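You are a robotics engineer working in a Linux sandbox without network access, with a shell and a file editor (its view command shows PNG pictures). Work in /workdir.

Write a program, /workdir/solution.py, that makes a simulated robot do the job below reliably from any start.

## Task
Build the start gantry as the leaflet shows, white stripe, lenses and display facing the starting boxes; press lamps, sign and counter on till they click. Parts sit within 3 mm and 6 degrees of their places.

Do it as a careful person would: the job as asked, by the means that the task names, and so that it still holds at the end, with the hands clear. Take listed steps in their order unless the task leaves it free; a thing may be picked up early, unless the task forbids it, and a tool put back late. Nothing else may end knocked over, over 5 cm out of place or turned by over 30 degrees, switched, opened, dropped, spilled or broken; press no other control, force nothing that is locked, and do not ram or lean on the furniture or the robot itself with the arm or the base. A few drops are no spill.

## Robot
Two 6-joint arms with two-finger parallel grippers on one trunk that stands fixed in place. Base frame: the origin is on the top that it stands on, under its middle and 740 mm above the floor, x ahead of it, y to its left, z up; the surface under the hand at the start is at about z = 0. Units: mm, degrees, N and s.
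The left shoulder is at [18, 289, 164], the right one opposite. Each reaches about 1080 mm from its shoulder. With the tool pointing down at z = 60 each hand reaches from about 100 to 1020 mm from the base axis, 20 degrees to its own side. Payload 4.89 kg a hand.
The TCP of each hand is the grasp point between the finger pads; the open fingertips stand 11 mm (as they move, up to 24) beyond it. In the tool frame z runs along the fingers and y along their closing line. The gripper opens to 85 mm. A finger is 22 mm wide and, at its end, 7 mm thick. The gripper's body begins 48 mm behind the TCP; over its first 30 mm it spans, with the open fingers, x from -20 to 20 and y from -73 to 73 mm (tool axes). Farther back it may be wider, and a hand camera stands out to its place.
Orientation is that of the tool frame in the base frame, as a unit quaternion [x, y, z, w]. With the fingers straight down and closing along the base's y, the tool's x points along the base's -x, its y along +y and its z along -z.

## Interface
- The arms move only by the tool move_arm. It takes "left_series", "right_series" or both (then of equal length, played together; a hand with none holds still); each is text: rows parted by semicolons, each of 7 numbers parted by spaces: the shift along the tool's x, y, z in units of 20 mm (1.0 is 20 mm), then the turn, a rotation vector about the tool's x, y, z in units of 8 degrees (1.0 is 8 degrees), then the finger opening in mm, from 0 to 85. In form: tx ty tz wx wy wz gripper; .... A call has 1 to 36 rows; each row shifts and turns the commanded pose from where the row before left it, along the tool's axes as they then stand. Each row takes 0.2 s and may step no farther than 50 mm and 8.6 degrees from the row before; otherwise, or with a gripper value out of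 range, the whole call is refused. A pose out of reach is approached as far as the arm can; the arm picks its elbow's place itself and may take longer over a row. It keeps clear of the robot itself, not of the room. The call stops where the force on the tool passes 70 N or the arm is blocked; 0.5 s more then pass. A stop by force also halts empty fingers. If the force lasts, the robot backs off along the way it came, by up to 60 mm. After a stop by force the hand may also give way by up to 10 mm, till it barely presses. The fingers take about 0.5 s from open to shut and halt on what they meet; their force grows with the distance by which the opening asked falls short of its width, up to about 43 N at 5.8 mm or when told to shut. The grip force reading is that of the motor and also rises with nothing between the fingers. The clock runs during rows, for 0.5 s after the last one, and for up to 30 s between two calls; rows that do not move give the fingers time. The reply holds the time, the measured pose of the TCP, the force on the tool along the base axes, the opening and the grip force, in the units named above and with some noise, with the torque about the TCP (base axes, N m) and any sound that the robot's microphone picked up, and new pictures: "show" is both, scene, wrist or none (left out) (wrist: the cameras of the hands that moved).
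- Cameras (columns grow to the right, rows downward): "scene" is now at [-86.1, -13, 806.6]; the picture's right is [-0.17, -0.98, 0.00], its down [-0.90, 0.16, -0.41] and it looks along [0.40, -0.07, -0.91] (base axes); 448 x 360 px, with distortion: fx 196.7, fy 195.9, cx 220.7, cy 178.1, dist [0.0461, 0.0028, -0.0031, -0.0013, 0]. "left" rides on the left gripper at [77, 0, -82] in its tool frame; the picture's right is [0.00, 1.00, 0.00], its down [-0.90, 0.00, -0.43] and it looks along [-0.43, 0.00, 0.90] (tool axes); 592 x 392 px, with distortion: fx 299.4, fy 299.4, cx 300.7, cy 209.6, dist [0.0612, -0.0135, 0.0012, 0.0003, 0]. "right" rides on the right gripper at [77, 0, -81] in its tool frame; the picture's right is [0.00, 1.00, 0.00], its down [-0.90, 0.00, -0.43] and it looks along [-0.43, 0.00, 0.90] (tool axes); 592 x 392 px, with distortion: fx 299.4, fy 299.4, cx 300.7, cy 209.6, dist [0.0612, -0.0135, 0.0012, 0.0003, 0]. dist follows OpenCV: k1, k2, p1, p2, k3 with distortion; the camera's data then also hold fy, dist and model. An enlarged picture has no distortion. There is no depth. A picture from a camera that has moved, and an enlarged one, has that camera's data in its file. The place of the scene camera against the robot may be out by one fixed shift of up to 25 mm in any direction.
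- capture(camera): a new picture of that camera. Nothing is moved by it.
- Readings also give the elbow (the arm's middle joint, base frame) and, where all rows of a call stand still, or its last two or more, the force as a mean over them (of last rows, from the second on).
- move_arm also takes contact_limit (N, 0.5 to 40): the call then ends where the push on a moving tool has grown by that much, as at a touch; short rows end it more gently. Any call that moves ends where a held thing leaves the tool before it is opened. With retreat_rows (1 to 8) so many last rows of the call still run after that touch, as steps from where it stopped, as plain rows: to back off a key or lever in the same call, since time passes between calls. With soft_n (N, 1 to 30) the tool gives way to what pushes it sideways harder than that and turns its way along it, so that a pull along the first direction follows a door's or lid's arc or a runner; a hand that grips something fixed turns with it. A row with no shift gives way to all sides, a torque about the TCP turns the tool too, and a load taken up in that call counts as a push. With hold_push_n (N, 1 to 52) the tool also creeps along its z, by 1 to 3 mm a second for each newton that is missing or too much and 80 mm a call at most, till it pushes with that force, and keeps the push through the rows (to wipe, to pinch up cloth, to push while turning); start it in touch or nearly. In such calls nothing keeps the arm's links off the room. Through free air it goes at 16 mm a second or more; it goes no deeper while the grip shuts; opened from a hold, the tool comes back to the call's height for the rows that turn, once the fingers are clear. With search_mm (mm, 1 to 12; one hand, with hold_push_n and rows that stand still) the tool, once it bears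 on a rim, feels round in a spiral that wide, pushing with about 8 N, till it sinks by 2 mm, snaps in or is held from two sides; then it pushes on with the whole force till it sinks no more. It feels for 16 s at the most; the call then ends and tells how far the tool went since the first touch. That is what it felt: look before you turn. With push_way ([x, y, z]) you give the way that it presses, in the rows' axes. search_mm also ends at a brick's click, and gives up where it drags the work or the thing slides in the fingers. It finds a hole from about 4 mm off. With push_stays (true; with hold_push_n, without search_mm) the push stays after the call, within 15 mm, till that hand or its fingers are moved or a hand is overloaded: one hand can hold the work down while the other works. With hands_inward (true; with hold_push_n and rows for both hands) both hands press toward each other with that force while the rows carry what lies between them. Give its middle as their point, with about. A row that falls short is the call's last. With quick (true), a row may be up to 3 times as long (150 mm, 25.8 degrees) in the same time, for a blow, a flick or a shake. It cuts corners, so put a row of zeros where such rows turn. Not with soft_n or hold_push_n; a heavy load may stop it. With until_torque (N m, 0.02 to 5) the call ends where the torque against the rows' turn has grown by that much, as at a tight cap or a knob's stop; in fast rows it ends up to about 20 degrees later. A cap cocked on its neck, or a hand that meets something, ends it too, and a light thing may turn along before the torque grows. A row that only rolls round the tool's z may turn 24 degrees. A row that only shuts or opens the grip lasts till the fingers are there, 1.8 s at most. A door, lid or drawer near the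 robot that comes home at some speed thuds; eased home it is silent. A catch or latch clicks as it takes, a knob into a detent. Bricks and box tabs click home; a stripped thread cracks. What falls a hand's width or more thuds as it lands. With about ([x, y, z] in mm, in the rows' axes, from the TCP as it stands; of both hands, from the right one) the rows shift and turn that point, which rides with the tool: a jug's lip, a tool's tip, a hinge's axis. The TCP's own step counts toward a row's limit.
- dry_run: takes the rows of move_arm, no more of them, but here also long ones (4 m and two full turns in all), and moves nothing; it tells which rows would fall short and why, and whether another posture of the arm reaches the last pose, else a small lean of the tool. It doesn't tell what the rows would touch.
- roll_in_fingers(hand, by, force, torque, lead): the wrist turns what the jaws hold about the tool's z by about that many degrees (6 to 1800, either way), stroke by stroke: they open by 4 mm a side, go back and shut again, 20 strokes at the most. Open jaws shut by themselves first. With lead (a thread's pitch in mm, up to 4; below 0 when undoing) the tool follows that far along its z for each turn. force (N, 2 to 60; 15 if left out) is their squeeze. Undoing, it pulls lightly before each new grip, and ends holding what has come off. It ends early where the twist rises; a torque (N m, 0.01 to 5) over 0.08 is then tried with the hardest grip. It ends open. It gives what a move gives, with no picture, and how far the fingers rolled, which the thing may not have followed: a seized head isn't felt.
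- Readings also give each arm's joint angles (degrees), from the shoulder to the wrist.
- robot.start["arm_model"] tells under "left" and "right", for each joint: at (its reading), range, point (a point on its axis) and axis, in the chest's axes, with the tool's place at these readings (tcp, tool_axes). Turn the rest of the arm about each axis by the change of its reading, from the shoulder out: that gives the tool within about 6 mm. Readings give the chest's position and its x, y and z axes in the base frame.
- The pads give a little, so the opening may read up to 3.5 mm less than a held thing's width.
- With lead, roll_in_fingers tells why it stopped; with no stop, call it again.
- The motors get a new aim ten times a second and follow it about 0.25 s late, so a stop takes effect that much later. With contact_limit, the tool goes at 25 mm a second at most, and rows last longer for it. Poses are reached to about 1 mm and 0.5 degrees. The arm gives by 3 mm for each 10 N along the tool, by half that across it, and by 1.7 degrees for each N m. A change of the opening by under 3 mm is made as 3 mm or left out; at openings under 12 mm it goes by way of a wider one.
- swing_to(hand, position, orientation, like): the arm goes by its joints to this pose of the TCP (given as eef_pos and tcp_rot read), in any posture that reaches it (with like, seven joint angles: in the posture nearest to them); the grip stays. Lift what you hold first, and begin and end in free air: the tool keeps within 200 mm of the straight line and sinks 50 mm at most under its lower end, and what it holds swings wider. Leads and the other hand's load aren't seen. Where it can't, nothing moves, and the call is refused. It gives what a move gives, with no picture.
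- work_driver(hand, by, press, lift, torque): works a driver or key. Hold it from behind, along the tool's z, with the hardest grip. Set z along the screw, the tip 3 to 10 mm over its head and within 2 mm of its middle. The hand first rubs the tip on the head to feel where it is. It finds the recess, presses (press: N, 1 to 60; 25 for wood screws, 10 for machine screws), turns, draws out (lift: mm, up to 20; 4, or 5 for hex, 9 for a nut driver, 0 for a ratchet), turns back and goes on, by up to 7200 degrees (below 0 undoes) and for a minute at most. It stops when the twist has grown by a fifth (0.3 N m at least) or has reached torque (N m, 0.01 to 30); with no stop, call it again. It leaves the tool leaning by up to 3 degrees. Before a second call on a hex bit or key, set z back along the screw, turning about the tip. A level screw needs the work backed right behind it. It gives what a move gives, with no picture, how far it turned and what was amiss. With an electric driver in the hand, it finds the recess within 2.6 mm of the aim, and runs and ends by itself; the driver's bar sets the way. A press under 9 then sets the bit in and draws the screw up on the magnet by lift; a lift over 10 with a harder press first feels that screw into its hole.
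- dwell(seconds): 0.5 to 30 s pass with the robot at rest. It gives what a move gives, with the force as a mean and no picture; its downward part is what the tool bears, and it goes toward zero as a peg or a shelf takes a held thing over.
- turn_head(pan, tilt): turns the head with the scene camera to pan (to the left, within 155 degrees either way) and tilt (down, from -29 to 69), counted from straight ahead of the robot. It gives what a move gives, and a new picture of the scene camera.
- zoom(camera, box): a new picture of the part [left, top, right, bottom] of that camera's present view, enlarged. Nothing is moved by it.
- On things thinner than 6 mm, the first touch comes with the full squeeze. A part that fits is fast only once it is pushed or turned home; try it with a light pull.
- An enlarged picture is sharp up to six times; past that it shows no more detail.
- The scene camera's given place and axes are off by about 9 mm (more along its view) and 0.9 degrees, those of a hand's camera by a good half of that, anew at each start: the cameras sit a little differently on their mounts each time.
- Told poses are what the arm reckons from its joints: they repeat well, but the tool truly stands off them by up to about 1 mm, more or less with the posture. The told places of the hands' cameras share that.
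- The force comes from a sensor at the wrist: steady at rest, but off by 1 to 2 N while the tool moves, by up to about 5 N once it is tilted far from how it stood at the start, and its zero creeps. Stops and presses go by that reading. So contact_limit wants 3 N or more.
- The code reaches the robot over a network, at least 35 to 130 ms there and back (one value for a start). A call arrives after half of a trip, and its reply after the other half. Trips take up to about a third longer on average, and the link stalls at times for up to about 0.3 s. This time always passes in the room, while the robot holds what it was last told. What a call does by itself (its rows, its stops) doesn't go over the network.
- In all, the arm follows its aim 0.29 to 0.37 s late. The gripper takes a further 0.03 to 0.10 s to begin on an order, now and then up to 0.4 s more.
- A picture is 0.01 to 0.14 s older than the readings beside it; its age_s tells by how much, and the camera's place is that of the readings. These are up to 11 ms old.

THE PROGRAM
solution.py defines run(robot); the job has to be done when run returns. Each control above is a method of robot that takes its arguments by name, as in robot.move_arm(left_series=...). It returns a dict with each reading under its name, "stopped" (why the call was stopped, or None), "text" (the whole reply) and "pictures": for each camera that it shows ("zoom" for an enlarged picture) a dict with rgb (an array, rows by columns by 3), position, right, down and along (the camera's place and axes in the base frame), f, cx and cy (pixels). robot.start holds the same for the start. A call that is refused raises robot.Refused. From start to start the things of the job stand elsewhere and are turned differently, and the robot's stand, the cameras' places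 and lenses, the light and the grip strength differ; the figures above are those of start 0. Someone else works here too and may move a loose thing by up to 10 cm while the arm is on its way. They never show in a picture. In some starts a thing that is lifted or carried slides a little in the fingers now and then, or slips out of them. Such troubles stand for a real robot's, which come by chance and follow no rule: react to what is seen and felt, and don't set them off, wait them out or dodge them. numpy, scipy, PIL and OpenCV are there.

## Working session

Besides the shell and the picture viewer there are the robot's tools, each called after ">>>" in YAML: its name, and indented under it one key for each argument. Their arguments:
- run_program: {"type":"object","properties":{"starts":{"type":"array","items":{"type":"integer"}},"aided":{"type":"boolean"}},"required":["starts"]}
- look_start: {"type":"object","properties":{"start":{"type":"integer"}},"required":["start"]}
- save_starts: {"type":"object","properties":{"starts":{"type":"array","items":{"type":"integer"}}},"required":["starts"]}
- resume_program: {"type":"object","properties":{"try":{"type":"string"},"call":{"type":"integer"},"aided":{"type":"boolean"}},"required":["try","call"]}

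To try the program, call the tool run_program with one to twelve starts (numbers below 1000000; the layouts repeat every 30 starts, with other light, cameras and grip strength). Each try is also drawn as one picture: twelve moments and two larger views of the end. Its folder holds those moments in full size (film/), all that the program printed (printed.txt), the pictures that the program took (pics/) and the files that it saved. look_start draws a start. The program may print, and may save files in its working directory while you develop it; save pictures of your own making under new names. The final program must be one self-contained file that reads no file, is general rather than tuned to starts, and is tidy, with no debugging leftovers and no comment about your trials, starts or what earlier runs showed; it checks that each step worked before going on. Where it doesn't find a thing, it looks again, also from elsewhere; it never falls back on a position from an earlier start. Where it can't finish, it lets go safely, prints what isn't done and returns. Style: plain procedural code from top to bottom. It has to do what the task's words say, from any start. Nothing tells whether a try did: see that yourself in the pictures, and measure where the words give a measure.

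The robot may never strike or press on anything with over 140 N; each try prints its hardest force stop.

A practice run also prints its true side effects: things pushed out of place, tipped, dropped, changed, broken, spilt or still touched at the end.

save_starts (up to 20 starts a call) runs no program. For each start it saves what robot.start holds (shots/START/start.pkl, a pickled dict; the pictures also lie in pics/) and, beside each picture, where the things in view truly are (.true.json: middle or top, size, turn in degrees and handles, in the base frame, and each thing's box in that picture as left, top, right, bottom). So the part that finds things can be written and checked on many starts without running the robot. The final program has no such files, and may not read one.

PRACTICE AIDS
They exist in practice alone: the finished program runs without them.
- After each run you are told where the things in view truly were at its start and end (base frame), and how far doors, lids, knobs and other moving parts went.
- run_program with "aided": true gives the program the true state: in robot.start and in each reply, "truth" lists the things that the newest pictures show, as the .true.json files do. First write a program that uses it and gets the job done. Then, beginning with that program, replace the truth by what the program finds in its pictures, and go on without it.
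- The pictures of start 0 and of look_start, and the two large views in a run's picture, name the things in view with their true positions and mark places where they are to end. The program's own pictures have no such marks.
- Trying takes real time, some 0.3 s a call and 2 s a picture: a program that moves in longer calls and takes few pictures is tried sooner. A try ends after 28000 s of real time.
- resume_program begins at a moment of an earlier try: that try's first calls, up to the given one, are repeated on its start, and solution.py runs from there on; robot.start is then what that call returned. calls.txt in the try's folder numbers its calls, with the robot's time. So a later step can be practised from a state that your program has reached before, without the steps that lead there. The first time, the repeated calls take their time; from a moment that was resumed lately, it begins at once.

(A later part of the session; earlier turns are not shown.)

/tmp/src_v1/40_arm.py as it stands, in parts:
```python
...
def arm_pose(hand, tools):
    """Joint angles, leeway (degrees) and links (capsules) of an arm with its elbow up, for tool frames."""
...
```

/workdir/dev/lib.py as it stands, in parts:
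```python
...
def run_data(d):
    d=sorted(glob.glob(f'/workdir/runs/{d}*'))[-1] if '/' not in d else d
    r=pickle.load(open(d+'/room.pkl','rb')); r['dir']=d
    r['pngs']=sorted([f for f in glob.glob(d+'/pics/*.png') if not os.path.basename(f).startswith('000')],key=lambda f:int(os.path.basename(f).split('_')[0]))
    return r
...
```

```bash
cd /workdir; cat src/70_plan.py
```

```text
# ---------------------------------------------------------------- choosing grips and places

APPROACH = frame([0, 0, -45])


def grips_of(kind):
    """Every way in which the hand can hold a part, with the tool's frame in the part's."""
    if "holds" in kind:
        return kind["holds"]
    kind["holds"] = []
    for number, (axis, width, middle) in enumerate(kind["grips"]):
        closing = np.eye(3)["xyz".index(axis)]
        start = np.array([0, 1.0, 0]) if axis == "z" else np.array([0, 0, -1.0])
        tip, skin = fingertip(width), hand_skin(width + 2)
        wanted = np.where(skin[:, 2] < tip - 39, 4, 0.5)
        pad = np.array([[x, width / 2 - 1, tip - z] for x in np.arange(-10.5, 11) for z in np.arange(0.5, 30)])
        slides = (0, -2, 2, -4, 4) if number >= kind["last_grips"] and kind["radius"] < 40 else (0,)
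        holds = []
        for angle, depth, slide in itertools.product(range(0, 360, 15), (11, 8, 5, 3, 1, -1, -3), slides):
            along = turn(axis, angle) @ start
            across = np.cross(closing, along)
            tool = frame(middle + (depth - tip) * along + slide * across, np.column_stack([across, closing, along]))
            area = np.any([gaps(carry(tool, pad), s) < 0 for s in kind["bulk"]], 0).sum()
            for tool in (tool, tool @ frame(axes=turn("z", 180))):
                if area > 35 and all((gaps(carry(tool, skin), s) > wanted).all() for s in kind["bulk"]):
                    holds.append({"frame": tool, "width": width, "last": number < kind["last_grips"] and along[2] < -0.85,
                                  "next": {}, "cost": 5 * number + abs(slide) + 11 - depth + 1500 / min(area, 400)})
        kind["holds"] += holds
    return kind["holds"]


def tilt_of(tool):
    return np.degrees(np.arccos(np.clip(-tool[2, 2], -1, 1)))


def rest_of(kind, T):
    """Which of its rests a part at T is nearest to."""
    ups = np.array([twin[2, :3] for twin in twins(kind, T)])
    return int(np.argmax([(ups @ rest[2]).max() for rest in kind["rests"]]))


def hold_cost(grip, T, floor=MAT):
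    """How poor a grip on a part at T is by its tilt and by its fingertips' nearness to the floor; inf if it is no use."""
    tool = T @ grip["frame"]
    lowest = tool[2, 3] + fingertip(grip["width"]) * tool[2, 2] - 11 * abs(tool[2, 0]) - grip["width"] / 2 * abs(tool[2, 1])
    if abs(tool[2, 1]) > 0.25 or tool[2, 2] > -0.34 or lowest < floor + 1:
        return np.inf
    return tilt_of(tool) ** 2 / 40 + 6 * max(0, floor + 3 - lowest)


def next_cost(kind, rest, grip):
    """How poor a grip is for the next step from a rest: into the seat, or to a better rest. Gives that rest too."""
    if kind["ranks"][rest] == 0:
        return (0 if grip["last"] else np.inf), 0
    if rest not in grip["next"]:
        grip["next"][rest] = min((hold_cost(grip, resting(kind, kind["rests"][k], 0, 0)), k)
                                 for k, rank in enumerate(kind["ranks"]) if rank < kind["ranks"][rest])
    return grip["next"][rest]


def lift_off(job, hand, grip, T, solids, room=0):
    """Where a hand can lift a part that lies at T: straight up, or else back the way it came. None if neither."""
    tool = T @ grip["frame"]
    for end in (shifted(tool, [0, 0, 40]), shifted(tool, [0, 0, 12]) @ APPROACH):
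        if room_left(job, hand, line(tool, end, 25), grip["width"], solids) >= room:
            return end
    return None


def grip_room(job, hand, grip, T, solids, gap, lift=40):
    """Room to spare for a hand that comes to a part at T with the fingers wider by gap, shuts, and lifts."""
    tool = T @ grip["frame"]
    room = room_left(job, hand, [shifted(tool, [0, 0, z]) for z in range(0, lift + 1, 20)], grip["width"], solids)
    if room < 0:
        return room
    return min(room, room_left(job, hand, [tool, tool @ frame([0, 0, -20]), tool @ APPROACH], grip["width"] + gap, solids))


def with_other_parked(job, hand):
    return {**job, "aim": {hand: job["aim"][hand], OTHER[hand]: rest_frames(OTHER[hand])[0]}}


def strain(hand, tools):
    """How awkward these tool frames are for an arm."""
    joints, leeway, _ = arm_pose(hand, np.array(tools))
    return np.abs(joints[:, 5]) / 30 + 2 * np.maximum(0, 6 - leeway) + 1e3 * (leeway < 0)


def ranked_grips(kind, T, later_cost):
    """The (cost, grip, frame of the part) of all grips on a part at T that later_cost does not rule out."""
    floor = min(MAT, carry(T, kind["corners"])[:, 2].min())
    tries = [(hold_cost(grip, twin, floor), grip, twin) for twin in twins(kind, T) for grip in grips_of(kind)]
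    tries = [(cost + grip["cost"] + later_cost(grip), grip, twin) for cost, grip, twin in tries if cost < np.inf]
    return sorted((way for way in tries if way[0] < np.inf), key=lambda way: way[0])


def ways_to_take(job, hand, part, solids, later_cost):
    """Yield the (grip, frame of the part) for which there is room, the best first."""
    tries = ranked_grips(part["kind"], part["pose"], later_cost)
    if not tries:
        return
    tools = np.array([twin @ grip["frame"] for _, grip, twin in tries])
    costs = strain(hand, tools) + [way[0] for way in tries]
    for failed in part["failed"]:
        costs += 30 * (np.linalg.norm((tools - failed)[:, :3] * [60, 60, 60, 1], axis=(1, 2)) < 30)
    for k in np.argsort(costs)[:(costs < 1e3).sum()]:
        if grip_room(job, hand, *tries[k][1:], solids, 16, 0) >= 0 and lift_off(job, hand, *tries[k][1:], solids) is not None:
            yield tries[k][1:]


def has_route(job, plan, solids):
    """Whether the hand can get to the part, and with it to where it is to go."""
    hand, grip, kind = plan["hand"], plan["grip"], plan["part"]["kind"]
    load = carry(inverse(grip["frame"]), kind["skin"])
    lifted, hover = lift_off(job, hand, grip, plan["from"], solids), shifted(plan["to"] @ grip["frame"], [0, 0, 40])
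    return (route(job, hand, lifted, hover, grip["width"], solids, load) is not None
            and route(job, hand, rest_frames(hand)[1], plan["from"] @ grip["frame"] @ APPROACH, grip["width"] + 16, solids) is not None)


def plan_to_seat(job, hand, part, seat):
    """A way to bring a part straight into its place, or None."""
    kind, solids, job = part["kind"], obstacles(job, part), with_other_parked(job, hand)
    seats = twins(kind, seat)
    for grip, twin in ways_to_take(job, hand, part, solids, lambda grip: next_cost(kind, 0, grip)[0]):
        rooms = np.array([grip_room(job, hand, grip, T, solids, 10) for T in seats])
        turning = [np.linalg.norm(rotation_vector(T[:3, :3] @ twin[:3, :3].T)) / 30 for T in seats]
        for k in np.argsort(strain(hand, np.array(seats) @ grip["frame"]) + turning - np.minimum(rooms, 4)):
            plan = {"hand": hand, "part": part, "grip": grip, "from": twin, "to": seats[k], "seat": True}
            if rooms[k] >= 0 and has_route(job, plan, solids):
                return plan
    return None


def free_spots(job, part, away):
    """Places on the mat or on the wood before it, the best first; and a map of the distance from all else."""
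    x, y = np.meshgrid(*GRID, indexing="ij")
    front, back, right, left = job["mat"]
    taken = np.zeros(x.shape, np.uint8)
    for model, T in in_sight(job, part):
        fill(taken, np.column_stack(cells(carry(T, model["corners"]))[::-1]), 1)
    taken[(job["near"] > MAT) | (np.hypot(x - 60, np.abs(y) - 420) < 230)] = 1
    clear = cv2.distanceTransform(1 - taken, cv2.DIST_L2, 5) * CELL
    spots = []
    for floor, nearest, farthest in ((MAT, front, back), (0, 90, front)):
        inner = np.min([x - nearest, farthest - x, y - right, left - y], 0)
        for i, j in itertools.product(range(0, x.shape[0], 5), range(0, x.shape[1], 5)):
            if inner[i, j] > 32 and clear[i, j] > 40 and (away is None or np.hypot(x[i, j] - away[0], y[i, j] - away[1]) > 130):
                way = np.linalg.norm(middle_of(part)[:2] - [x[i, j], y[i, j]])
                spots.append((way / 12 - min(clear[i, j], 85) + 25 * (floor == 0), x[i, j], y[i, j], floor))
    return [spot[1:] for spot in sorted(spots)], clear


def ways_to_set_down(job, hand, part, grip, rest, spots, clear, solids):
    """Yield frames of a part that is held by grip and set down on a free spot, turned by rest."""
    kind = part["kind"]
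    for x, y, floor in spots:
        ends = np.array([resting(kind, turn("z", yaw) @ rest, x, y, floor) for yaw in range(0, 360, 30)])
        joints, leeway, _ = arm_pose(hand, ends @ grip["frame"])
        for k in np.argsort(np.abs(joints[:, 5]) + np.abs(joints[:, 4] - 90)):
            if (leeway[k] > 8 and clear[cells(carry(ends[k], kind["skin"]))].min() > 22
                    and grip_room(job, hand, grip, ends[k], solids, 12) >= 0):
                yield ends[k]


def easy_to_take(job, kind, T, next_grips, solids):
    """Whether the right hand has plenty of room for one of next_grips on a part at T."""
    job = with_other_parked(job, "right")
    return any(strain("right", [T @ grip["frame"]])[0] < 6 and grip_room(job, "right", grip, T, solids, 16) >= 0
               and grip_room(job, "right", grip, shifted(T, [0, 0, 8]), solids, 28) > 2 for grip in next_grips)


def plan_to_table(job, hand, part, away=None):
    """A way to set a part down on a free spot where it is easy to take again, or None.

    It comes to lie in a better rest; or, with away, as it lies now but far from that point.
    """
    kind, solids, job = part["kind"], obstacles(job, part), with_other_parked(job, hand)
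    now = rest_of(kind, part["pose"])
    spots, clear = free_spots(job, part, away)
    later = solids + [s for other, seat in STEPS for s in placed(other["bulk"], job["plate"] @ frame(seat))]

    def outcome(grip):
        return next_cost(kind, now, grip) if away is None else (hold_cost(grip, resting(kind, kind["rests"][now], 0, 0)), now)

    @functools.cache
    def next_grips(rest):
        ways = ranked_grips(kind, resting(kind, kind["rests"][rest], 0, 0), lambda grip: next_cost(kind, rest, grip)[0])
        return [grip for _, grip, twin in ways if np.allclose(twin[:3, :3], kind["rests"][rest])][:2]

    for grip, twin in itertools.islice(ways_to_take(job, hand, part, solids, lambda grip: outcome(grip)[0]), 10):
        rest = outcome(grip)[1]
        for T in itertools.islice(ways_to_set_down(job, hand, part, grip, kind["rests"][rest], spots[:60], clear, solids), 120):
            plan = {"hand": hand, "part": part, "grip": grip, "from": twin, "to": T, "seat": False}
            if easy_to_take(job, kind, T, next_grips(rest), later) and has_route(job, plan, solids):
                return plan
    return None


def plan_move(job, part, seat):
    """The next move that brings a part nearer to its seat: into it, to a better rest, or to a roomier spot."""
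    upright = rest_of(part["kind"], part["pose"]) == 0
    for hand in SIDE:
        plan = plan_to_seat(job, hand, part, seat) if upright else plan_to_table(job, hand, part)
        plan = plan or plan_to_table(job, hand, part, middle_of(part))
        if plan:
            return plan
    return None


def plan_to_clear(job, part, seat):
    """A move that takes a loose part out of another's way, or None."""
    others = sorted((p for p in loose(job) if p is not part), key=lambda p: np.linalg.norm(middle_of(p) - middle_of(part)))
    for count, other in enumerate(others[:3], 1):
        if plan_move({**job, "parts": [p for p in job["parts"] if all(p is not q for q in others[:count])]}, part, seat):
            return next(filter(None, (plan_to_table(job, hand, other, middle_of(part)) for hand in SIDE)), None)
    return None


def ways_to_pinch(job, part):
    """Yield rough grips on a small part that no proper grip gets at: tool frame, opening, and where to lift it."""
    solids, job = obstacles(job, part), with_other_parked(job, "right")
    floor = carry(part["pose"], part["kind"]["corners"])[:, 2].min()
    tools = [downward([*middle_of(part)[:2], floor + 2], yaw, tilt) @ frame([-11 * (tilt > 0), 0, -fingertip(45)])
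             for tilt in (0, 15, 30, 45, 55) for yaw in range(0, 360, 10)]
    for tool in sorted(tools, key=lambda tool: -abs(tool[:3, 1] @ part["pose"][:3, 0])):
        grip = {"frame": inverse(part["pose"]) @ tool, "width": min(69, round(2 * part["kind"]["radius"]))}
        lifted = lift_off(job, "right", grip, part["pose"], solids)
        if lifted is not None and grip_room(job, "right", grip, part["pose"], solids, 16, 0) >= 0:
            yield tool, grip["width"] + 16, lifted
```

```bash
cd /workdir; cat src/80_work.py; cat dev/t_all.py; cat dev/odd.sh
```

```text
# ---------------------------------------------------------------- handling parts

GIVE = 0.3  # mm by which the arm gives for each newton


def tool_now(job, hand):
    return tool_frame(job["reading"], hand)


def present_grip(part):
    return {"frame": inverse(part["in_hand"]), "width": part["width"]}


def let_go(job, part, gap=12):
    """Open the fingers and draw them back."""
    hand = part["hand"]
    set_fingers(job, hand, part["width"] + gap)
    part["hand"] = None
    glide(job, hand, job["aim"][hand] @ APPROACH)


def still_held(job, part):
    """Check by the fingers' opening that a part is in the hand; if it has dropped out, forget where it is."""
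    hand = part["hand"]
    if hand is None:
        return False
    part["pose"] = tool_now(job, hand) @ part["in_hand"]
    if not fingers_met(job, hand):
        return True
    DBG("LOST", part["kind"]["name"], middle_of(part).round(), job["reading"]["text"].split("\n")[-1][:60])
    let_go(job, part)
    forget(part, fallen=True)
    return False


def lay_down(job, part):
    """Lower a part that hangs in the fingers anyhow onto a free spot, and let go when it touches."""
    hand, height = part["hand"], 2 * part["kind"]["radius"] + 20
    DBG("LAY DOWN", part["kind"]["name"])
    spots, clear = free_spots(job, part, None)
    spots.sort(key=lambda spot: -min(clear[cells(np.array(spot))], part["kind"]["radius"] + 45))
    ends = [downward([x, y, min(height, 150)], yaw) for x, y, _ in spots[:30] for yaw in range(0, 360, 45)]
    for end in ends:
        low = frame([*end[:2, 3], 30], end[:3, :3])
        if fingers_met(job, hand) or room_left(job, hand, [low], 85, obstacles(job)) >= 0 and travel(job, hand, end):
            break
    if still_held(job, part):
        glide(job, hand, shifted(job["aim"][hand], [0, 0, 27 - job["aim"][hand][2, 3]]), 4, contact_limit=4)
    if still_held(job, part):
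        let_go(job, part, 24)
        forget(part, fallen=True)


def fit_in_hand(view, kind, in_hand, width, fresh):
    """The share of edges found and the frame of a part between the pads, where it may have sunk or turned.

    One view tells little of its distance, so the smallest and likeliest change that fits is believed:
    a fresh grip may be off sideways, and later on the part's weight draws it down.
    """
    tool = view["tool"]
    down = unit(-tool[2, :3] * [1, 0, 1])
    pivot = tool @ frame([0, 0, fingertip(width) - 10], np.column_stack([np.cross([0, 1, 0], down), [0, 1, 0], down]))
    rest = inverse(pivot) @ tool @ in_hand

    def attempt(slid, sunk, angle, reaches):
        start = pivot @ nudge([slid, 0, sunk, 0, angle, 0]) @ rest
        spread = [0.5 if fresh else 0.2, 1, 0.4 if fresh and not sunk else 1, 1.2, 3 if angle else 1, 1.2]
        T, found, _ = fit([view], kind, start, spread, reaches, pivot=pivot)
        change = inverse(pivot) @ T @ inverse(rest)
        (slid, _, sunk), angle = change[:3, 3], rotation_vector(change[:3, :3])[1]
        doubt = (min(0.02 * slid ** 2, 0.2) + min(0.02 * sunk ** 2, 0.07 + 0.004 * abs(sunk) + 0.06 * (sunk < 0))
                 + min(0.003 * angle ** 2, 0.06 + 0.002 * abs(angle)))
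        return found - doubt, found, inverse(tool) @ pivot @ nudge([slid, 0, sunk, 0, angle, 0]) @ rest

    best = attempt(0, 0, 0, (2, 1.6, 1.4))
    for enough, slides, angles in ((0.83, (0,), (0, -8, 8)), (0.75, (0, -4, 4), (0, -9, 9, -18, 18)),
                                   (0.6, (0, -6, 6), (-28, 28, -40, 40, -55, 55))):
        if best[0] < enough:
            starts = itertools.product(slides, (0, 4.5, 9, 14, -4), angles, ((2, 1.6, 1.4), (3.5, 2.2, 1.4)))
            best = max([best] + [attempt(*start) for start in starts], key=lambda guess: guess[0])
    return best[1:]


def measure_in_hand(job, part, fresh=False):
    """See how a part sits between the fingers; if that is unclear, lay it down. True if it is still held."""
    if not still_held(job, part):
        return False
    kind, hand = part["kind"], part["hand"]
    corners = np.clip(carry(part["in_hand"], kind["corners"]), [-150, -60, -20], [60, 60, 200])
    view = look(job, hand, carry(tool_now(job, hand), corners), 14)
    found, in_hand = fit_in_hand(view, kind, part["in_hand"], part["width"], fresh)
    if found < 0.6 or np.greater(apart(kind, in_hand, part["in_hand"]), (2, 3)).any(): DBG("  in hand", kind["name"], pic(job), round(found, 2), np.round(apart(kind, in_hand, part["in_hand"]), 1), job["reading"][hand + "_grip_width"])
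    if found > 0.5 and abs(job["reading"][hand + "_grip_width"] - part["width"]) < 4.5:
        part["in_hand"] = in_hand
    else:
        lay_down(job, part)
    return still_held(job, part)


def take(job, plan):
    """Grip a part as planned and lift it. False if it is not in the hand then."""
    hand, part, grip = plan["hand"], plan["part"], plan["grip"]
    kind, before, tool = part["kind"], part["pose"], plan["from"] @ grip["frame"]
    if not travel(job, hand, tool @ APPROACH, grip["width"] + 16):
        DBG("NO WAY to take", kind["name"])
        part["failed"].append(tool)
        return False
    if not restudy(job, hand, part):
        DBG("GONE", kind["name"], pic(job))
        part["failed"].append(tool)
        forget(part)
        return False
    T = max(twins(kind, part["pose"]), key=lambda twin: np.trace(twin[:3, :3].T @ plan["from"][:3, :3]))
    distance, angle = apart(kind, before, T)
    tool, solids = T @ grip["frame"], obstacles(job, part)
    DBG("take", kind["name"], hand[0], pic(job), middle_of(part).round(), round(part["guesses"][0][1], 2), round(distance, 1), round(angle, 1), "tilt", round(tilt_of(tool)), "seat" if plan["seat"] else "")
    if distance > 5 or angle > 9:
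        return False
    part["failed"].append(tool)
    lifted = lift_off(job, hand, grip, T, solids, -2)
    if lifted is None or grip_room(job, hand, grip, T, solids, 16, 0) < -2:
        DBG("NO ROOM")
        return False
    glide(job, hand, tool @ frame([0, 0, -35]))
    if not glide(job, hand, tool, 9, contact_limit=9) and np.linalg.norm(tool_now(job, hand)[:3, 3] - tool[:3, 3]) > 3:
        DBG("BLOCKED", tool_now(job, hand)[:3, 3] - tool[:3, 3], job["reading"]["text"].split("\n")[-1][:200])
        glide(job, hand, tool @ APPROACH)
        return False
    off = inverse(tool_now(job, hand)) @ tool
    part.update(hand=hand, width=grip["width"], fallen=False,
                in_hand=nudge([off[0, 3], 0, off[2, 3], 0, rotation_vector(off[:3, :3])[1], 0]) @ inverse(grip["frame"]))
    if abs(set_fingers(job, hand, 0) - grip["width"]) > 4:
        DBG("MISSED", kind["name"], job["reading"][hand + "_grip_width"])
        let_go(job, part, 16)
        forget(part, fallen=True)
        return False
    follow(job, hand, [shifted(tool, [0, 0, 6])] + line(shifted(tool, [0, 0, 6]), lifted, 10))
    return measure_in_hand(job, part, fresh=True)


def pinch_out(job, part):
    """Fetch a small part into the open with a rough grip, which turns it between the pads. False if there is none."""
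    use_hand(job, "right")
    for tool, opening, lifted in itertools.islice(ways_to_pinch(job, part), 0, 40, 4):
        if travel(job, "right", tool @ APPROACH, opening):
            glide(job, "right", tool, 6, contact_limit=6)
            width = round(set_fingers(job, "right", 0))
            DBG("PINCH", part["kind"]["name"], width, "tilt", round(tilt_of(tool)), (tool_now(job, "right") - tool)[:3, 3].round(1))
            part.update(hand="right", width=width, in_hand=inverse(tool_now(job, "right")) @ part["pose"])
            follow(job, "right", [shifted(tool, [0, 0, 6])] + line(shifted(tool, [0, 0, 6]), lifted, 10))
            if still_held(job, part):
                lay_down(job, part)
            return True
    return False


def move_held(job, part, T, height, step, **options):
    """Move a held part straight to a height over T."""
    return glide(job, part["hand"], shifted(T, [0, 0, height]) @ inverse(part["in_hand"]), step, **options)


def bring_over(job, part, T, height):
    """Carry a held part till it hovers over T with room to go on, watching how it sits in the hand."""
    hand = part["hand"]
    for _ in range(4):
        before = part["in_hand"]
        if grip_room(job, hand, present_grip(part), T, obstacles(job), 10) < -3:
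            DBG("NO ROOM over")
            return False
        arrived = travel(job, hand, shifted(T, [0, 0, 42]) @ inverse(before)) and move_held(job, part, T, height, 10, contact_limit=10)
        if not measure_in_hand(job, part):
            return False
        distance, angle = apart(part["kind"], before, part["in_hand"])
        if distance < 2.5 and angle < 3:
            if not arrived: DBG("NO WAY over")
            return arrived
        glide(job, hand, shifted(job["aim"][hand], [0, 0, 20]), 10)
    return False


def set_down(job, part, T):
    """Lower a held part till the table bears it at T, and let go. If something is in the way, it stays held."""
    hand = part["hand"]
    if not bring_over(job, part, T, 20):
        return
    if move_held(job, part, T, 8, 6, contact_limit=6):
        move_held(job, part, T, -3, 2, contact_limit=4)
    if not still_held(job, part):
        return
    DBG("  set down", (part["pose"][:3, 3] - T[:3, 3]).round(1), T[:3, 3].round(), "tilt", round(tilt_of(job["aim"][hand])))
    if part["pose"][2, 3] > T[2, 3] + 5:
        DBG("NO FLOOR")
        move_held(job, part, T, 42, 10)
        return
    let_go(job, part)
    believe(part, [(40, 1, T), (0, 1, T @ frame(axes=turn("z", 180)))] if T[2, 2] > 0.99 else [(0, 1, T)])
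    if not restudy(job, hand, part):
        DBG("NOT THERE", pic(job))
        forget(part, fallen=True)


def put_aside(job, part, away):
    """Set a held part down far from a point, in the best rest that the grip allows."""
    hand, kind = part["hand"], part["kind"]
    DBG("ASIDE", kind["name"])
    spots, clear = free_spots(job, part, away)
    rests = [twin for k in np.argsort(kind["ranks"]) for twin in twins(kind, resting(kind, kind["rests"][k], 0, 0))
             if hold_cost(present_grip(part), twin) < np.inf]
    ends = (T for rest in rests for T in ways_to_set_down(job, hand, part, present_grip(part), rest[:3, :3],
                                                          spots[:60], clear, obstacles(job)))
    for T in itertools.islice(ends, 0, 60, 20):
        if part["hand"]:
            set_down(job, part, T)
    if part["hand"]:
        lay_down(job, part)


def push_home(job, part, seat):
    """Lower a held part onto its pegs. True if it is down, and has clicked if it is one that clicks."""
    hand, kind = part["hand"], part["kind"]
    clicks = any(kind is other for other in PRESSED)

    def left_over():
        return (tool_now(job, hand) @ part["in_hand"])[2, 3] - seat[2, 3]

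    def is_home():
        return "snap" in job["heard"] if clicks else left_over() < 2

    def note(what):
        DBG("  ", what, ((tool_now(job, hand) @ part["in_hand"])[:3, 3] - seat[:3, 3]).round(1), job["reading"][hand + "_ft_force"][2], "snap" * ("snap" in job["heard"]))

    def press(force):
        glide(job, hand, shifted(job["aim"][hand], [0, 0, (tool_now(job, hand) - job["aim"][hand])[2, 3] - GIVE * force]), 1.5)
        if force: note(f"press {force}")

    def feel_for_hole():
        down = job["aim"][hand][:3, :3].T @ [0, 0, -1]
        if follow(job, hand, [job["aim"][hand]] * 8, hold_push_n=12, search_mm=4, push_way=down.round(4).tolist()):
            job["aim"][hand] = shifted(tool_now(job, hand), [0, 0, -GIVE * job["reading"][hand + "_ft_force"][2]])
        note("SEARCH " + str(job["reading"]["stopped"])[30:70])

    job["heard"] = ""
    move_held(job, part, seat, kind["peg"] + 2, 5)
    for force in (25, 40) if clicks else (14, 22):
        glide(job, hand, shifted(job["aim"][hand], [0, 0, -left_over() - 2]), 3, contact_limit=14)
        note("lower")
        if left_over() > 2 and not measure_in_hand(job, part):
            return False
        if left_over() > 3.5:
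            feel_for_hole()
        if not is_home() and not fingers_met(job, hand):
            press(force)
        press(0)
        if is_home() or fingers_met(job, hand):
            break
    if clicks:
        return still_held(job, part) and is_home()
    return measure_in_hand(job, part) and is_home() and apart(kind, part["pose"], seat)[1] < 4


def shows_in_place(job, hand, part):
    """Whether a part shows in its seat from where the hand is."""
    kind, seat = part["kind"], part["pose"]
    view = look(job, hand, carry(seat, kind["corners"]), 10)
    if view is None:
        return False
    T, found, _ = fit([view], kind, seat, [1] * 6, (2.5, 1.5, 1, 0.8), in_sight(job, part))
    distance, angle = apart(kind, T, seat)
    DBG("  seated", pic(job), kind["name"], round(found, 2), round(distance, 1), round(angle, 1))
    return found > 0.55 and distance < 2.6 and angle < 5


def sits_in_place(job, hand, part):
    """Whether a part shows in its seat, from where the hand is or from other sides."""
    return shows_in_place(job, hand, part) or any(look_aslant(job, hand, part, toward) and shows_in_place(job, hand, part)
                                                  for toward in (0, 60, -60, 180, 120, -120))


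def seen_seat(job, part, seat):
    """A seat as the camera sees it on the beam or the plate under the hand; None if these are not where they were."""
    view, kind = look(job, part["hand"]), part["kind"]
    supports = [(BEAM, p["pose"]) for p in job["parts"] if p["kind"] is BEAM and p["seated"]] + [(PLATE, job["plate"])]
    for model, place in supports:
        others = [thing for thing in in_sight(job) if thing[0] is not model] + [(kind, view["tool"] @ part["in_hand"])]
        T, found, _ = fit([view], model, place, [1, 1, 0.5, 0.1, 0.1, 0.3], (2.5, 1.5, 1), others, pivot=frame(seat[:3, 3]))
        seen = T @ inverse(place) @ seat
        DBG("  support", pic(job), round(found, 2), (seen[:3, 3] - seat[:3, 3]).round(1), rotation_vector(seen[:3, :3] @ seat[:3, :3].T).round(1)[2])
        if found > 0.5 and apart(kind, seen, seat)[0] < 3:
            return frame([*seen[:2, 3], seat[2, 3]], seat[:3, :3])
    return None


def follow_plate(job):
    """Look for the plate anew; if it has moved, take what is built on it along. Gives the change."""
    before, now = job["plate"], find_plate(job)
    DBG("PLATE", now is not None and (now - before)[:3, 3].round(1))
    if now is None or np.abs(carry(now, PLATE["corners"]) - carry(before, PLATE["corners"])).max() < 2:
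        return np.eye(4)
    job["plate"] = now
    for part in standing(job):
        if part["seated"]:
            part["pose"] = now @ inverse(before) @ part["pose"]
    return now @ inverse(before)


def put_in_place(job, part, seat):
    """Fit a held part into its seat and let go; where that fails, it is still held or lost."""
    hand, kind = part["hand"], part["kind"]
    doubted = any(p["kind"] is BEAM and p["seated"] for p in job["parts"])
    for _ in range(3):
        if not bring_over(job, part, seat, kind["peg"] + 10):
            return
        aim = seen_seat(job, part, seat)
        if aim is None and not doubted:
            seat, doubted = follow_plate(job) @ seat, True
            use_hand(job, hand)
        elif push_home(job, part, seat if aim is None else aim):
            let_go(job, part, 10)
            part.update(pose=seat, seated=True)
            if not sits_in_place(job, hand, part):
                DBG("UNSEATED")
                forget(part, fallen=True)
            return
        elif part["hand"]:
            glide(job, hand, shifted(job["aim"][hand], [0, 0, 25]), 8)
        if not still_held(job, part):
            return


def carry_out(job, plan):
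    """Make one planned move. Where the part cannot go where it should, it is put aside to be studied anew."""
    part = plan["part"]
    use_hand(job, plan["hand"])
    if take(job, plan):
        (put_in_place if plan["seat"] else set_down)(job, part, plan["to"])
    if part["hand"]:
        put_aside(job, part, plan["to"][:3, 3])
        part["fallen"] = True


def bring(job, kind, place=None, insist=True):
    """Bring a loose part of a kind to its place on the plate; with no place, stand it upright. True if that is done.

    With insist, room is made where no grip gets at the part.
    """
    for _ in range(14):
        seat = None if place is None else job["plate"] @ frame(place)
        search(job, kind)
        parts = [part for part in loose(job) if part["kind"] is kind]
        if not parts:
            break
        part = parts[0] if seat is None else min(parts, key=lambda p: np.linalg.norm(middle_of(p) - seat[:3, 3]) - 1e3 * p["fallen"])
        if seat is None and rest_of(kind, part["pose"]) == 0:
            return True
        use_hand(job, "right")
        inspect(job, "right", part)
        search(job, None)
        if part["pose"] is None or seat is None and rest_of(kind, part["pose"]) == 0:
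            continue
        plan = plan_move(job, part, seat) or insist and plan_to_clear(job, part, seat)
        if plan:
            carry_out(job, plan)
        elif not (insist and kind["radius"] < 40 and pinch_out(job, part)):
            DBG("NO PLAN", kind["name"], middle_of(part).round())
            break
        if part["seated"]:
            return True
    return False


# ---------------------------------------------------------------- the job

def new_job(robot):
    job = {"robot": robot, "reading": robot.start, "heard": "", "plate": None, "mat": None, "calibrated": [], "mount": {},
           "aim": {hand: tool_frame(robot.start, hand) for hand in SIDE}, "opening": dict.fromkeys(SIDE, 85),
           "error": dict.fromkeys(SIDE, np.eye(4)), "gains": dict.fromkeys(SIDE, np.ones(3)),
           "parts": [{"kind": kind, "pose": None, "last": None, "hand": None, "seated": False, "fallen": False,
                      "sought": False, "failed": []} for kind, _ in STEPS]}
    for name in ("heights", "near", "round"):
        job[name] = np.full([len(steps) for steps in GRID], UNSEEN, np.float32)
    for hand in SIDE:
        job["mount"][hand] = inverse(job["aim"][hand]) @ camera_frame(robot.start["pictures"][hand])
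    return job


def get_bearings(job):
    """Find the plate, calibrate the camera on it, and look over the table."""
    for hand in SIDE:
        glide(job, hand, shifted(job["aim"][hand], [0, 0, max(0, 370 - job["aim"][hand][2, 3])]), 40)
    job["plate"] = find_plate(job)
    if job["plate"] is None:
        raise RuntimeError("the start plate was not found")
    use_hand(job, "right")
    survey(job)


def steps_left(job):
    seats = [part["pose"][:3, 3] for part in job["parts"] if part["seated"]]
    return [(kind, place) for kind, place in STEPS if all(np.linalg.norm(carry(job["plate"], place) - seat) > 5 for seat in seats)]


def check_gantry(job):
    """Look at the gantry from its front, and forget the place of each part that does not show there."""
    use_hand(job, "right")
    front = heading_of(job["plate"][:3, 1]) + np.array([0, 20, -20])
    overlook(job, "right", carry(job["plate"], [0, 0, 80]), 320, (35, 25, 15, 0), front)
    for part in [part for part in standing(job) if part["seated"] and not shows_in_place(job, "right", part)]:
        if not sits_in_place(job, "right", part):
            DBG("UNSEATED at the end", part["kind"]["name"])
            forget(part, fallen=True)


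def build(job):
    """Take the leaflet's open steps in their order; the small parts are stood up before the gantry is in the way."""
    if job["mat"] is None:
        get_bearings(job)
    for kind, place in steps_left(job):
        if kind is TOWER or kind is BEAM:
            for small in PRESSED:
                bring(job, small, insist=kind is BEAM)
        if not bring(job, kind, place):
            raise RuntimeError(f"a {kind['name']} could not be put in its place")
    check_gantry(job)


def stand_clear(job):
    """Lay down what a hand still holds, and move both arms aside."""
    for hand in SIDE:
        if held_by(job, hand):
            lay_down(job, held_by(job, hand))
        park(job, hand)


def work(job):
    for _ in range(3):
        try:
            build(job)
        except Exception as trouble:
            DBG("FAILED", __import__("traceback").format_exc()[-500:])
            print("Trouble:", trouble)
        stand_clear(job)
        if not steps_left(job):
            print("The start gantry is built.")
            return
    print("Not in place:", ", ".join(kind["name"] for kind, _ in steps_left(job)))

import pickle, traceback
np.set_printoptions(suppress=True, precision=2, linewidth=200)
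NAMES={'striped barrier':BARRIER,'tyre stack':TYRE,'lattice tower':TOWER,'blue gantry beam':BEAM,'red start lamp':LAMPS[0],'yellow start lamp':LAMPS[1],'green start lamp':LAMPS[2],'chequered sign':SIGN,'purple lap counter':COUNTER}
class Spy:
    def __init__(s,r): s.r=r; s.start=r.start; s.truth=[]; s.t=0; s.sounds=[]
    def __getattr__(s,n):
        def f(**k):
            out=getattr(s.r,n)(**k)
            if n in('zoom','capture'): s.truth=out.get('truth',[])
            s.t=out.get('time_s',s.t)
            for t in out['text'].split('\n'):
                if 'thud' in t or 'crack' in t: DBG('SOUND',s.t,t[:150])
            return out
        return f
_look=look
def look(job,hand,points=None,margin=0.0):
    v=_look(job,hand,points,margin)
    if v is None: return v
    m={k:a for k,a in v.items() if k not in("gx","gy","hand","rgb","blind")}
    m.update(opening=round(job["reading"][hand+"_grip_width"]),aim=dict(job["aim"]),truth=job["robot"].truth,plate=job["plate"],t=job["robot"].t,
        parts=[(p["kind"]["name"],p["pose"],p["hand"],p.get("in_hand"),p["seated"]) for p in job["parts"]])
    job["meta"].append(m)
    for t in job["robot"].truth:
        k=NAMES.get(t["name"])
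        if k is None: continue
        ps=[p for p in job["parts"] if p["kind"] is k]
        if any(p["pose"] is None and p["last"] is None for p in ps): continue
        d=min([np.linalg.norm(carry(v["tool"]@p["in_hand"] if p["hand"]==hand else p["pose"],k["middle"])-t["centre"]) for p in ps if p["pose"] is not None],default=99)
        key=(t["name"],tuple(np.round(np.array(t["centre"])/6)))
        if d>4.5 and key not in job["told"]:
            job["told"].add(key); DBG("  TRUTH",pic(job),f'{job["robot"].t:.0f}s',t["name"],t["centre"],t["yaw"],t["tilt"],"off",round(d))
    return v
def extra(job): pass
def run(robot):
    job=new_job(Spy(robot)); job["meta"]=[]; job["told"]=set()
    try:
        work(job)
        DBG("DONE",job["robot"].t,len(steps_left(job)))
        extra(job)
    except Exception:
        DBG("FAILED",traceback.format_exc()[-700:])
    finally:
        pickle.dump({k:job[k] for k in ("heights","near","mat","plate","meta","error","gains")},open("room.pkl","wb"))
#!/bin/sh
# odd.sh run-glob [context]: the unusual lines of the logs
for d in /workdir/runs/$1*; do echo "== $d"; grep -E -B${2:-0} "TRUTH|LOST|NO |GONE|BLOCKED|NOT THERE|STOP|FAILED|SOUND|Error|DONE|in hand|UNSEATED|MISSED|PINCH|RESYNC|ASIDE|LAY DOWN|PLATE|SEARCH|BACK OFF|fallen|DROP|RIVAL" $d/log.txt | grep -v -E "^--|dropped \[\]|^SOUND" | cut -c1-190 | head -${3:-40}; done
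```

```bash
cd /workdir; cat dev/f2.py | head -40; cat dev/lib.py | head -40; head -30 runs/022_start44/calls.txt | cut -c1-120; ls runs/022_start44/pics | head -40 | tr '\n' ' '
```

```text
exec(open('/workdir/dev/lib.py').read())
def job_from(d,k):
    r=run_data(d); m=r['meta'][k-1]
    job={'plate':m['plate'],'mat':r['mat'],'heights':r['heights'].copy(),'aim':m['aim'],'parts':[{'kind':KINDS[n],'pose':T,'hand':h,'seated':s,'failed':[],'in_hand':ih} for n,T,h,ih,s in m['parts']]}
    map_room(job); return job
if __name__=='__main__':
  job=job_from('016_start4',100); part=[p for p in job['parts'] if p['kind'] is SIGN][0]
  print(job['mat'],plan_to_drag(job,part)); i,j=cells(middle_of(part)); print(job['near'][i-12:i+10:2,j-20:j+10:2].astype(int))
import glob,json,pickle,time,sys,os
for _f in sorted(glob.glob('/workdir/src/[1-8]*.py')): exec(compile(open(_f).read(),_f,'exec'))
from PIL import Image
np.set_printoptions(suppress=True,precision=2,linewidth=160)
def shot_of(png):
    j=json.load(open(png[:-4]+'.json')); j['rgb']=np.array(Image.open(png).convert('RGB')); return j
def sheet(ims,cols=2,name='/tmp/a.png'):
    h=max(i.shape[0] for i in ims); w=max(i.shape[1] for i in ims)
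    ims=[np.pad(i,((0,h-i.shape[0]),(0,w-i.shape[1]),(0,0))) for i in ims]
    while len(ims)%cols: ims.append(ims[0]*0)
    Image.fromarray(np.vstack([np.hstack(ims[i:i+cols]) for i in range(0,len(ims),cols)])).save(name)
def draw(v,items,sc=1):
    im=cv2.resize(v['rgb'],None,fx=sc,fy=sc,interpolation=cv2.INTER_CUBIC)
    for m,T in items:
        k=match_edges(v,m,T,1)
        if k:
            ok=(k['weight']>0)&(np.abs(edge_misses(k,T))<max(.5,1.2/k['scale']))
            for u,w in zip(project(v,carry(T,k['points']))[0],ok):
                cv2.circle(im,tuple(np.round((u+.5)*sc-.5).astype(int).tolist()),1,(255,0,255) if w else (0,255,255),-1)
    return im
def view_of(png,err=np.eye(4),gains=np.ones(3),opening=85):
    shot=shot_of(png); rgb=shot['rgb']
    if 'dist' in shot:
        matrix = np.array([[shot["f"], 0, shot["cx"] - 0.5], [0, shot.get("fy", shot["f"]), shot["cy"] - 0.5], [0, 0, 1]])
        even = np.array([[shot["f"], 0, shot["cx"] - 0.5], [0, shot["f"], shot["cy"] - 0.5], [0, 0, 1]])
        rgb = cv2.undistort(rgb, matrix, np.array(shot["dist"]), None, even)
    told=frame(shot["position"],Rotation.from_matrix(np.array([shot["right"], shot["down"], shot["along"]]).T).as_matrix())
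    v={"rgb": rgb, "f": shot["f"], "centre": np.array([shot["cx"], shot["cy"]]) - 0.5, "told": told,"pose": told @ err,"tool": told @ inverse(LENS),"gains":gains}
    v['hand']=[(fingers(opening),v['tool'])]; add_gradients(v); v['blind']=np.zeros(rgb.shape[:2],bool); return v
def survey_data(n):
    f=sorted(glob.glob(f'/workdir/runs/01[01]_start{n}/survey.pkl'))[-1]; d=pickle.load(open(f,'rb'))
    for v in d['views']+[z[2] for z in d['zooms']]:
        v['hand']=[(fingers(85),v['tool'])]; add_gradients(v)
        v['blind']=behind_arms({'aim':{'right':v['tool'],'left':rest_frames('left')[0]}},v)|(cv2.dilate((v['rgb'].max(2)==0).astype(np.uint8),np.ones((5,5)))>0)*(v['f']<400)
    return d
STARTS=[0,1,2,3,4,5,6,9,10,12,14,16,18,19]
SHAPES={'barrier':BARRIER,'tyre':TYRE,'tower':TOWER,'beam':BEAM,'red':LAMPS[0],'yellow':LAMPS[1],'green':LAMPS[2],'sign':SIGN,'counter':COUNTER}
def short(name):
    for k in ('barrier','tyre','tower','beam','sign','counter'):
        if k in name: return k
1 0.9 s move_arm
2 2.0 s move_arm
3 6.2 s move_arm
4 9.9 s move_arm
5 10.0 s capture
6 11.4 s zoom
7 13.8 s move_arm
8 13.9 s zoom
9 18.5 s move_arm
10 18.6 s zoom
11 22.5 s move_arm
12 22.6 s zoom
13 27.0 s move_arm
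14 27.1 s zoom
15 31.2 s move_arm
16 31.3 s zoom
17 35.1 s move_arm
18 35.2 s zoom
19 39.5 s move_arm
20 39.6 s capture
21 40.5 s zoom
22 41.4 s zoom
23 41.7 s zoom
24 42.4 s zoom
25 45.2 s zoom
26 45.6 s zoom
27 48.7 s move_arm
28 48.8 s capture
29 49.2 s zoom
30 49.6 s zoom
000_left.json 000_left.png 000_right.json 000_right.png 000_scene.json 000_scene.png 006_right.json 006_right.png 007_zoom.json 007_zoom.png 010_zoom.json 010_zoom.png 013_zoom.json 013_zoom.png 015_zoom.json 015_zoom.png 018_zoom.json 018_zoom.png 020_zoom.json 020_zoom.png 023_zoom.json 023_zoom.png 025_right.json 025_right.png 026_zoom.json 026_zoom.png 028_zoom.json 028_zoom.png 029_zoom.json 029_zoom.png 030_zoom.json 030_zoom.png 031_zoom.json 031_zoom.png 032_zoom.json 032_zoom.png 035_right.json 035_right.png 036_zoom.json 036_zoom.png 
```

```bash
cd /workdir; sed -n '30,52p' runs/022_start44/calls.txt | tr '\n' ';'; cat > dev/f12.py <<'E'
__name__='x'
exec(open('/workdir/dev/f2.py').read())
r=run_data('022_start44')
for i,m in enumerate(r['meta'][:36]):
    if m['f']<400: print(i+1,m['t'],m['aim']['right'][:3,3],m['aim']['left'][:3,3],arm_pose('right',m['aim']['right'][None])[0])
print(len(r['meta']),r['mat'],r['plate'][:3,3])
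E
python dev/f12.py
```

```text
30 49.6 s zoom;31 52.1 s zoom;32 52.4 s zoom;33 56.7 s move_arm;34 56.8 s capture;35 57.2 s zoom;36 60.0 s zoom;37 60.4 s zoom;38 60.7 s zoom;39 61.0 s zoom;40 61.2 s zoom;41 64.1 s move_arm;42 64.2 s capture;43 66.3 s zoom;44 67.0 s zoom;45 67.3 s zoom;46 67.6 s zoom;47 70.7 s move_arm;48 70.8 s capture;49 72.8 s zoom;50 73.1 s zoom;51 75.9 s move_arm;52 76.0 s capture;1 9.9 [ 363.88 -229.97  372.66] [390.18 379.91 500.03] [[ 7.64 -6.72 89.73 57.69 86.69  6.86]]
4 18.5 [ 311.28 -120.99  200.  ] [390.18 379.91 500.03] [[ 39.17  -8.08 119.38 106.07 104.58 -70.17]]
7 31.2 [ 312.33 -124.25  200.09] [390.18 379.91 500.03] [[ 18.83 -18.22 128.18 109.65  74.55  88.73]]
9 39.5 [239.55 104.57 322.7 ] [390.18 379.91 500.03] [[48.61 12.78 78.28 73.52 71.17 45.68]]
16 48.7 [469.61 104.54 322.7 ] [390.18 379.91 500.03] [[35.08 34.75 45.81 59.21 75.69 32.37]]
21 56.7 [ 469.28 -295.34  322.61] [390.18 379.91 500.03] [[-1.07  3.85 86.73 65.14 90.41 -0.91]]
28 64.1 [ 289.55 -295.37  322.61] [390.18 379.91 500.03] [[ -1.65 -20.94 107.55  61.18  90.66  -1.43]]
33 70.7 [ 229.58 -105.52  322.7 ] [390.18 379.91 500.03] [[ 30.18 -12.14 102.18  67.57  77.45  27.58]]
36 75.9 [ 409.43 -105.58  322.73] [390.18 379.91 500.03] [[20.69  7.02 83.55 66.58 81.28 18.77]]
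49 (np.float64(142.0), np.float64(490.0), np.float64(-464.0), np.float64(214.0)) [ 315.72 -125.45   13.95]
```

```bash
cd /workdir; sed -n '52,75p' runs/022_start44/calls.txt | tr '\n' ';'; cat > dev/f12.py <<'E'
__name__='x'
exec(open('/workdir/dev/f2.py').read())
r=run_data('022_start44')
for i,m in enumerate(r['meta'][36:],37):
    print(i,m['f']<400,m['t'],m['aim']['right'][:3,3],m['aim']['left'][:3,3],arm_pose('right',m['aim']['right'][None])[0], [p[0] for p in m['parts'] if p[1] is None])
E
python dev/f12.py
```

```text
52 76.0 s capture;53 77.5 s zoom;54 78.4 s zoom;55 78.7 s zoom;56 78.9 s zoom;57 82.5 s move_arm;58 82.6 s capture;59 90.7 s move_arm;60 90.8 s capture;61 93.1 s zoom;62 93.8 s zoom;63 99.3 s move_arm;64 99.4 s capture;65 109.3 s move_arm;66 109.4 s capture;67 117.4 s move_arm;68 117.5 s capture;69 120.5 s zoom;70 121.9 s zoom;71 124.5 s move_arm;72 127.1 s move_arm;73 129.7 s move_arm;74 131.6 s move_arm;75 132.5 s move_arm;37 False 75.9 [ 409.43 -105.58  322.73] [390.18 379.91 500.03] [[20.69  7.02 83.55 66.58 81.28 18.77]] ['tyre stack', 'tower', 'sign']
38 False 75.9 [ 409.43 -105.58  322.73] [390.18 379.91 500.03] [[20.69  7.02 83.55 66.58 81.28 18.77]] ['tyre stack', 'tower', 'sign']
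39 False 75.9 [ 409.43 -105.58  322.73] [390.18 379.91 500.03] [[20.69  7.02 83.55 66.58 81.28 18.77]] ['tyre stack', 'tower', 'sign']
40 False 75.9 [ 409.43 -105.58  322.73] [390.18 379.91 500.03] [[20.69  7.02 83.55 66.58 81.28 18.77]] ['tyre stack', 'tower', 'sign']
41 True 82.5 [337.84 -99.62 232.72] [390.18 379.91 500.03] [[ 34.35   5.35  98.54  79.12  96.24 -13.28]] ['tyre stack', 'sign']
42 True 90.7 [ 127.06 -392.49  302.98] [390.18 379.91 500.03] [[-26.93 -54.47 123.52  51.67 109.08 -46.14]] ['tyre stack', 'sign']
43 False 90.7 [ 127.06 -392.49  302.98] [390.18 379.91 500.03] [[-26.93 -54.47 123.52  51.67 109.08 -46.14]] ['tyre stack', 'sign']
44 False 90.7 [ 127.06 -392.49  302.98] [390.18 379.91 500.03] [[-26.93 -54.47 123.52  51.67 109.08 -46.14]] ['tyre stack', 'sign']
45 True 99.3 [ 99.66 -91.57 232.81] [390.18 379.91 500.03] [[ 65.15  -7.84 111.48  79.19  97.58 -16.3 ]] ['tyre stack', 'sign']
46 True 109.3 [118.26 129.19 232.93] [390.18 379.91 500.03] [[ 58.97   1.17 111.62 121.01  65.8  109.29]] ['tyre stack', 'sign']
47 True 117.4 [303.37 206.01 232.9 ] [390.18 379.91 500.03] [[ 63.9   36.48  57.01  75.73 108.58 -44.88]] ['tyre stack', 'sign']
48 False 117.4 [303.37 206.01 232.9 ] [390.18 379.91 500.03] [[ 63.9   36.48  57.01  75.73 108.58 -44.88]] ['tyre stack', 'sign']
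49 False 117.4 [303.37 206.01 232.9 ] [390.18 379.91 500.03] [[ 63.9   36.48  57.01  75.73 108.58 -44.88]] ['tyre stack', 'sign']
```

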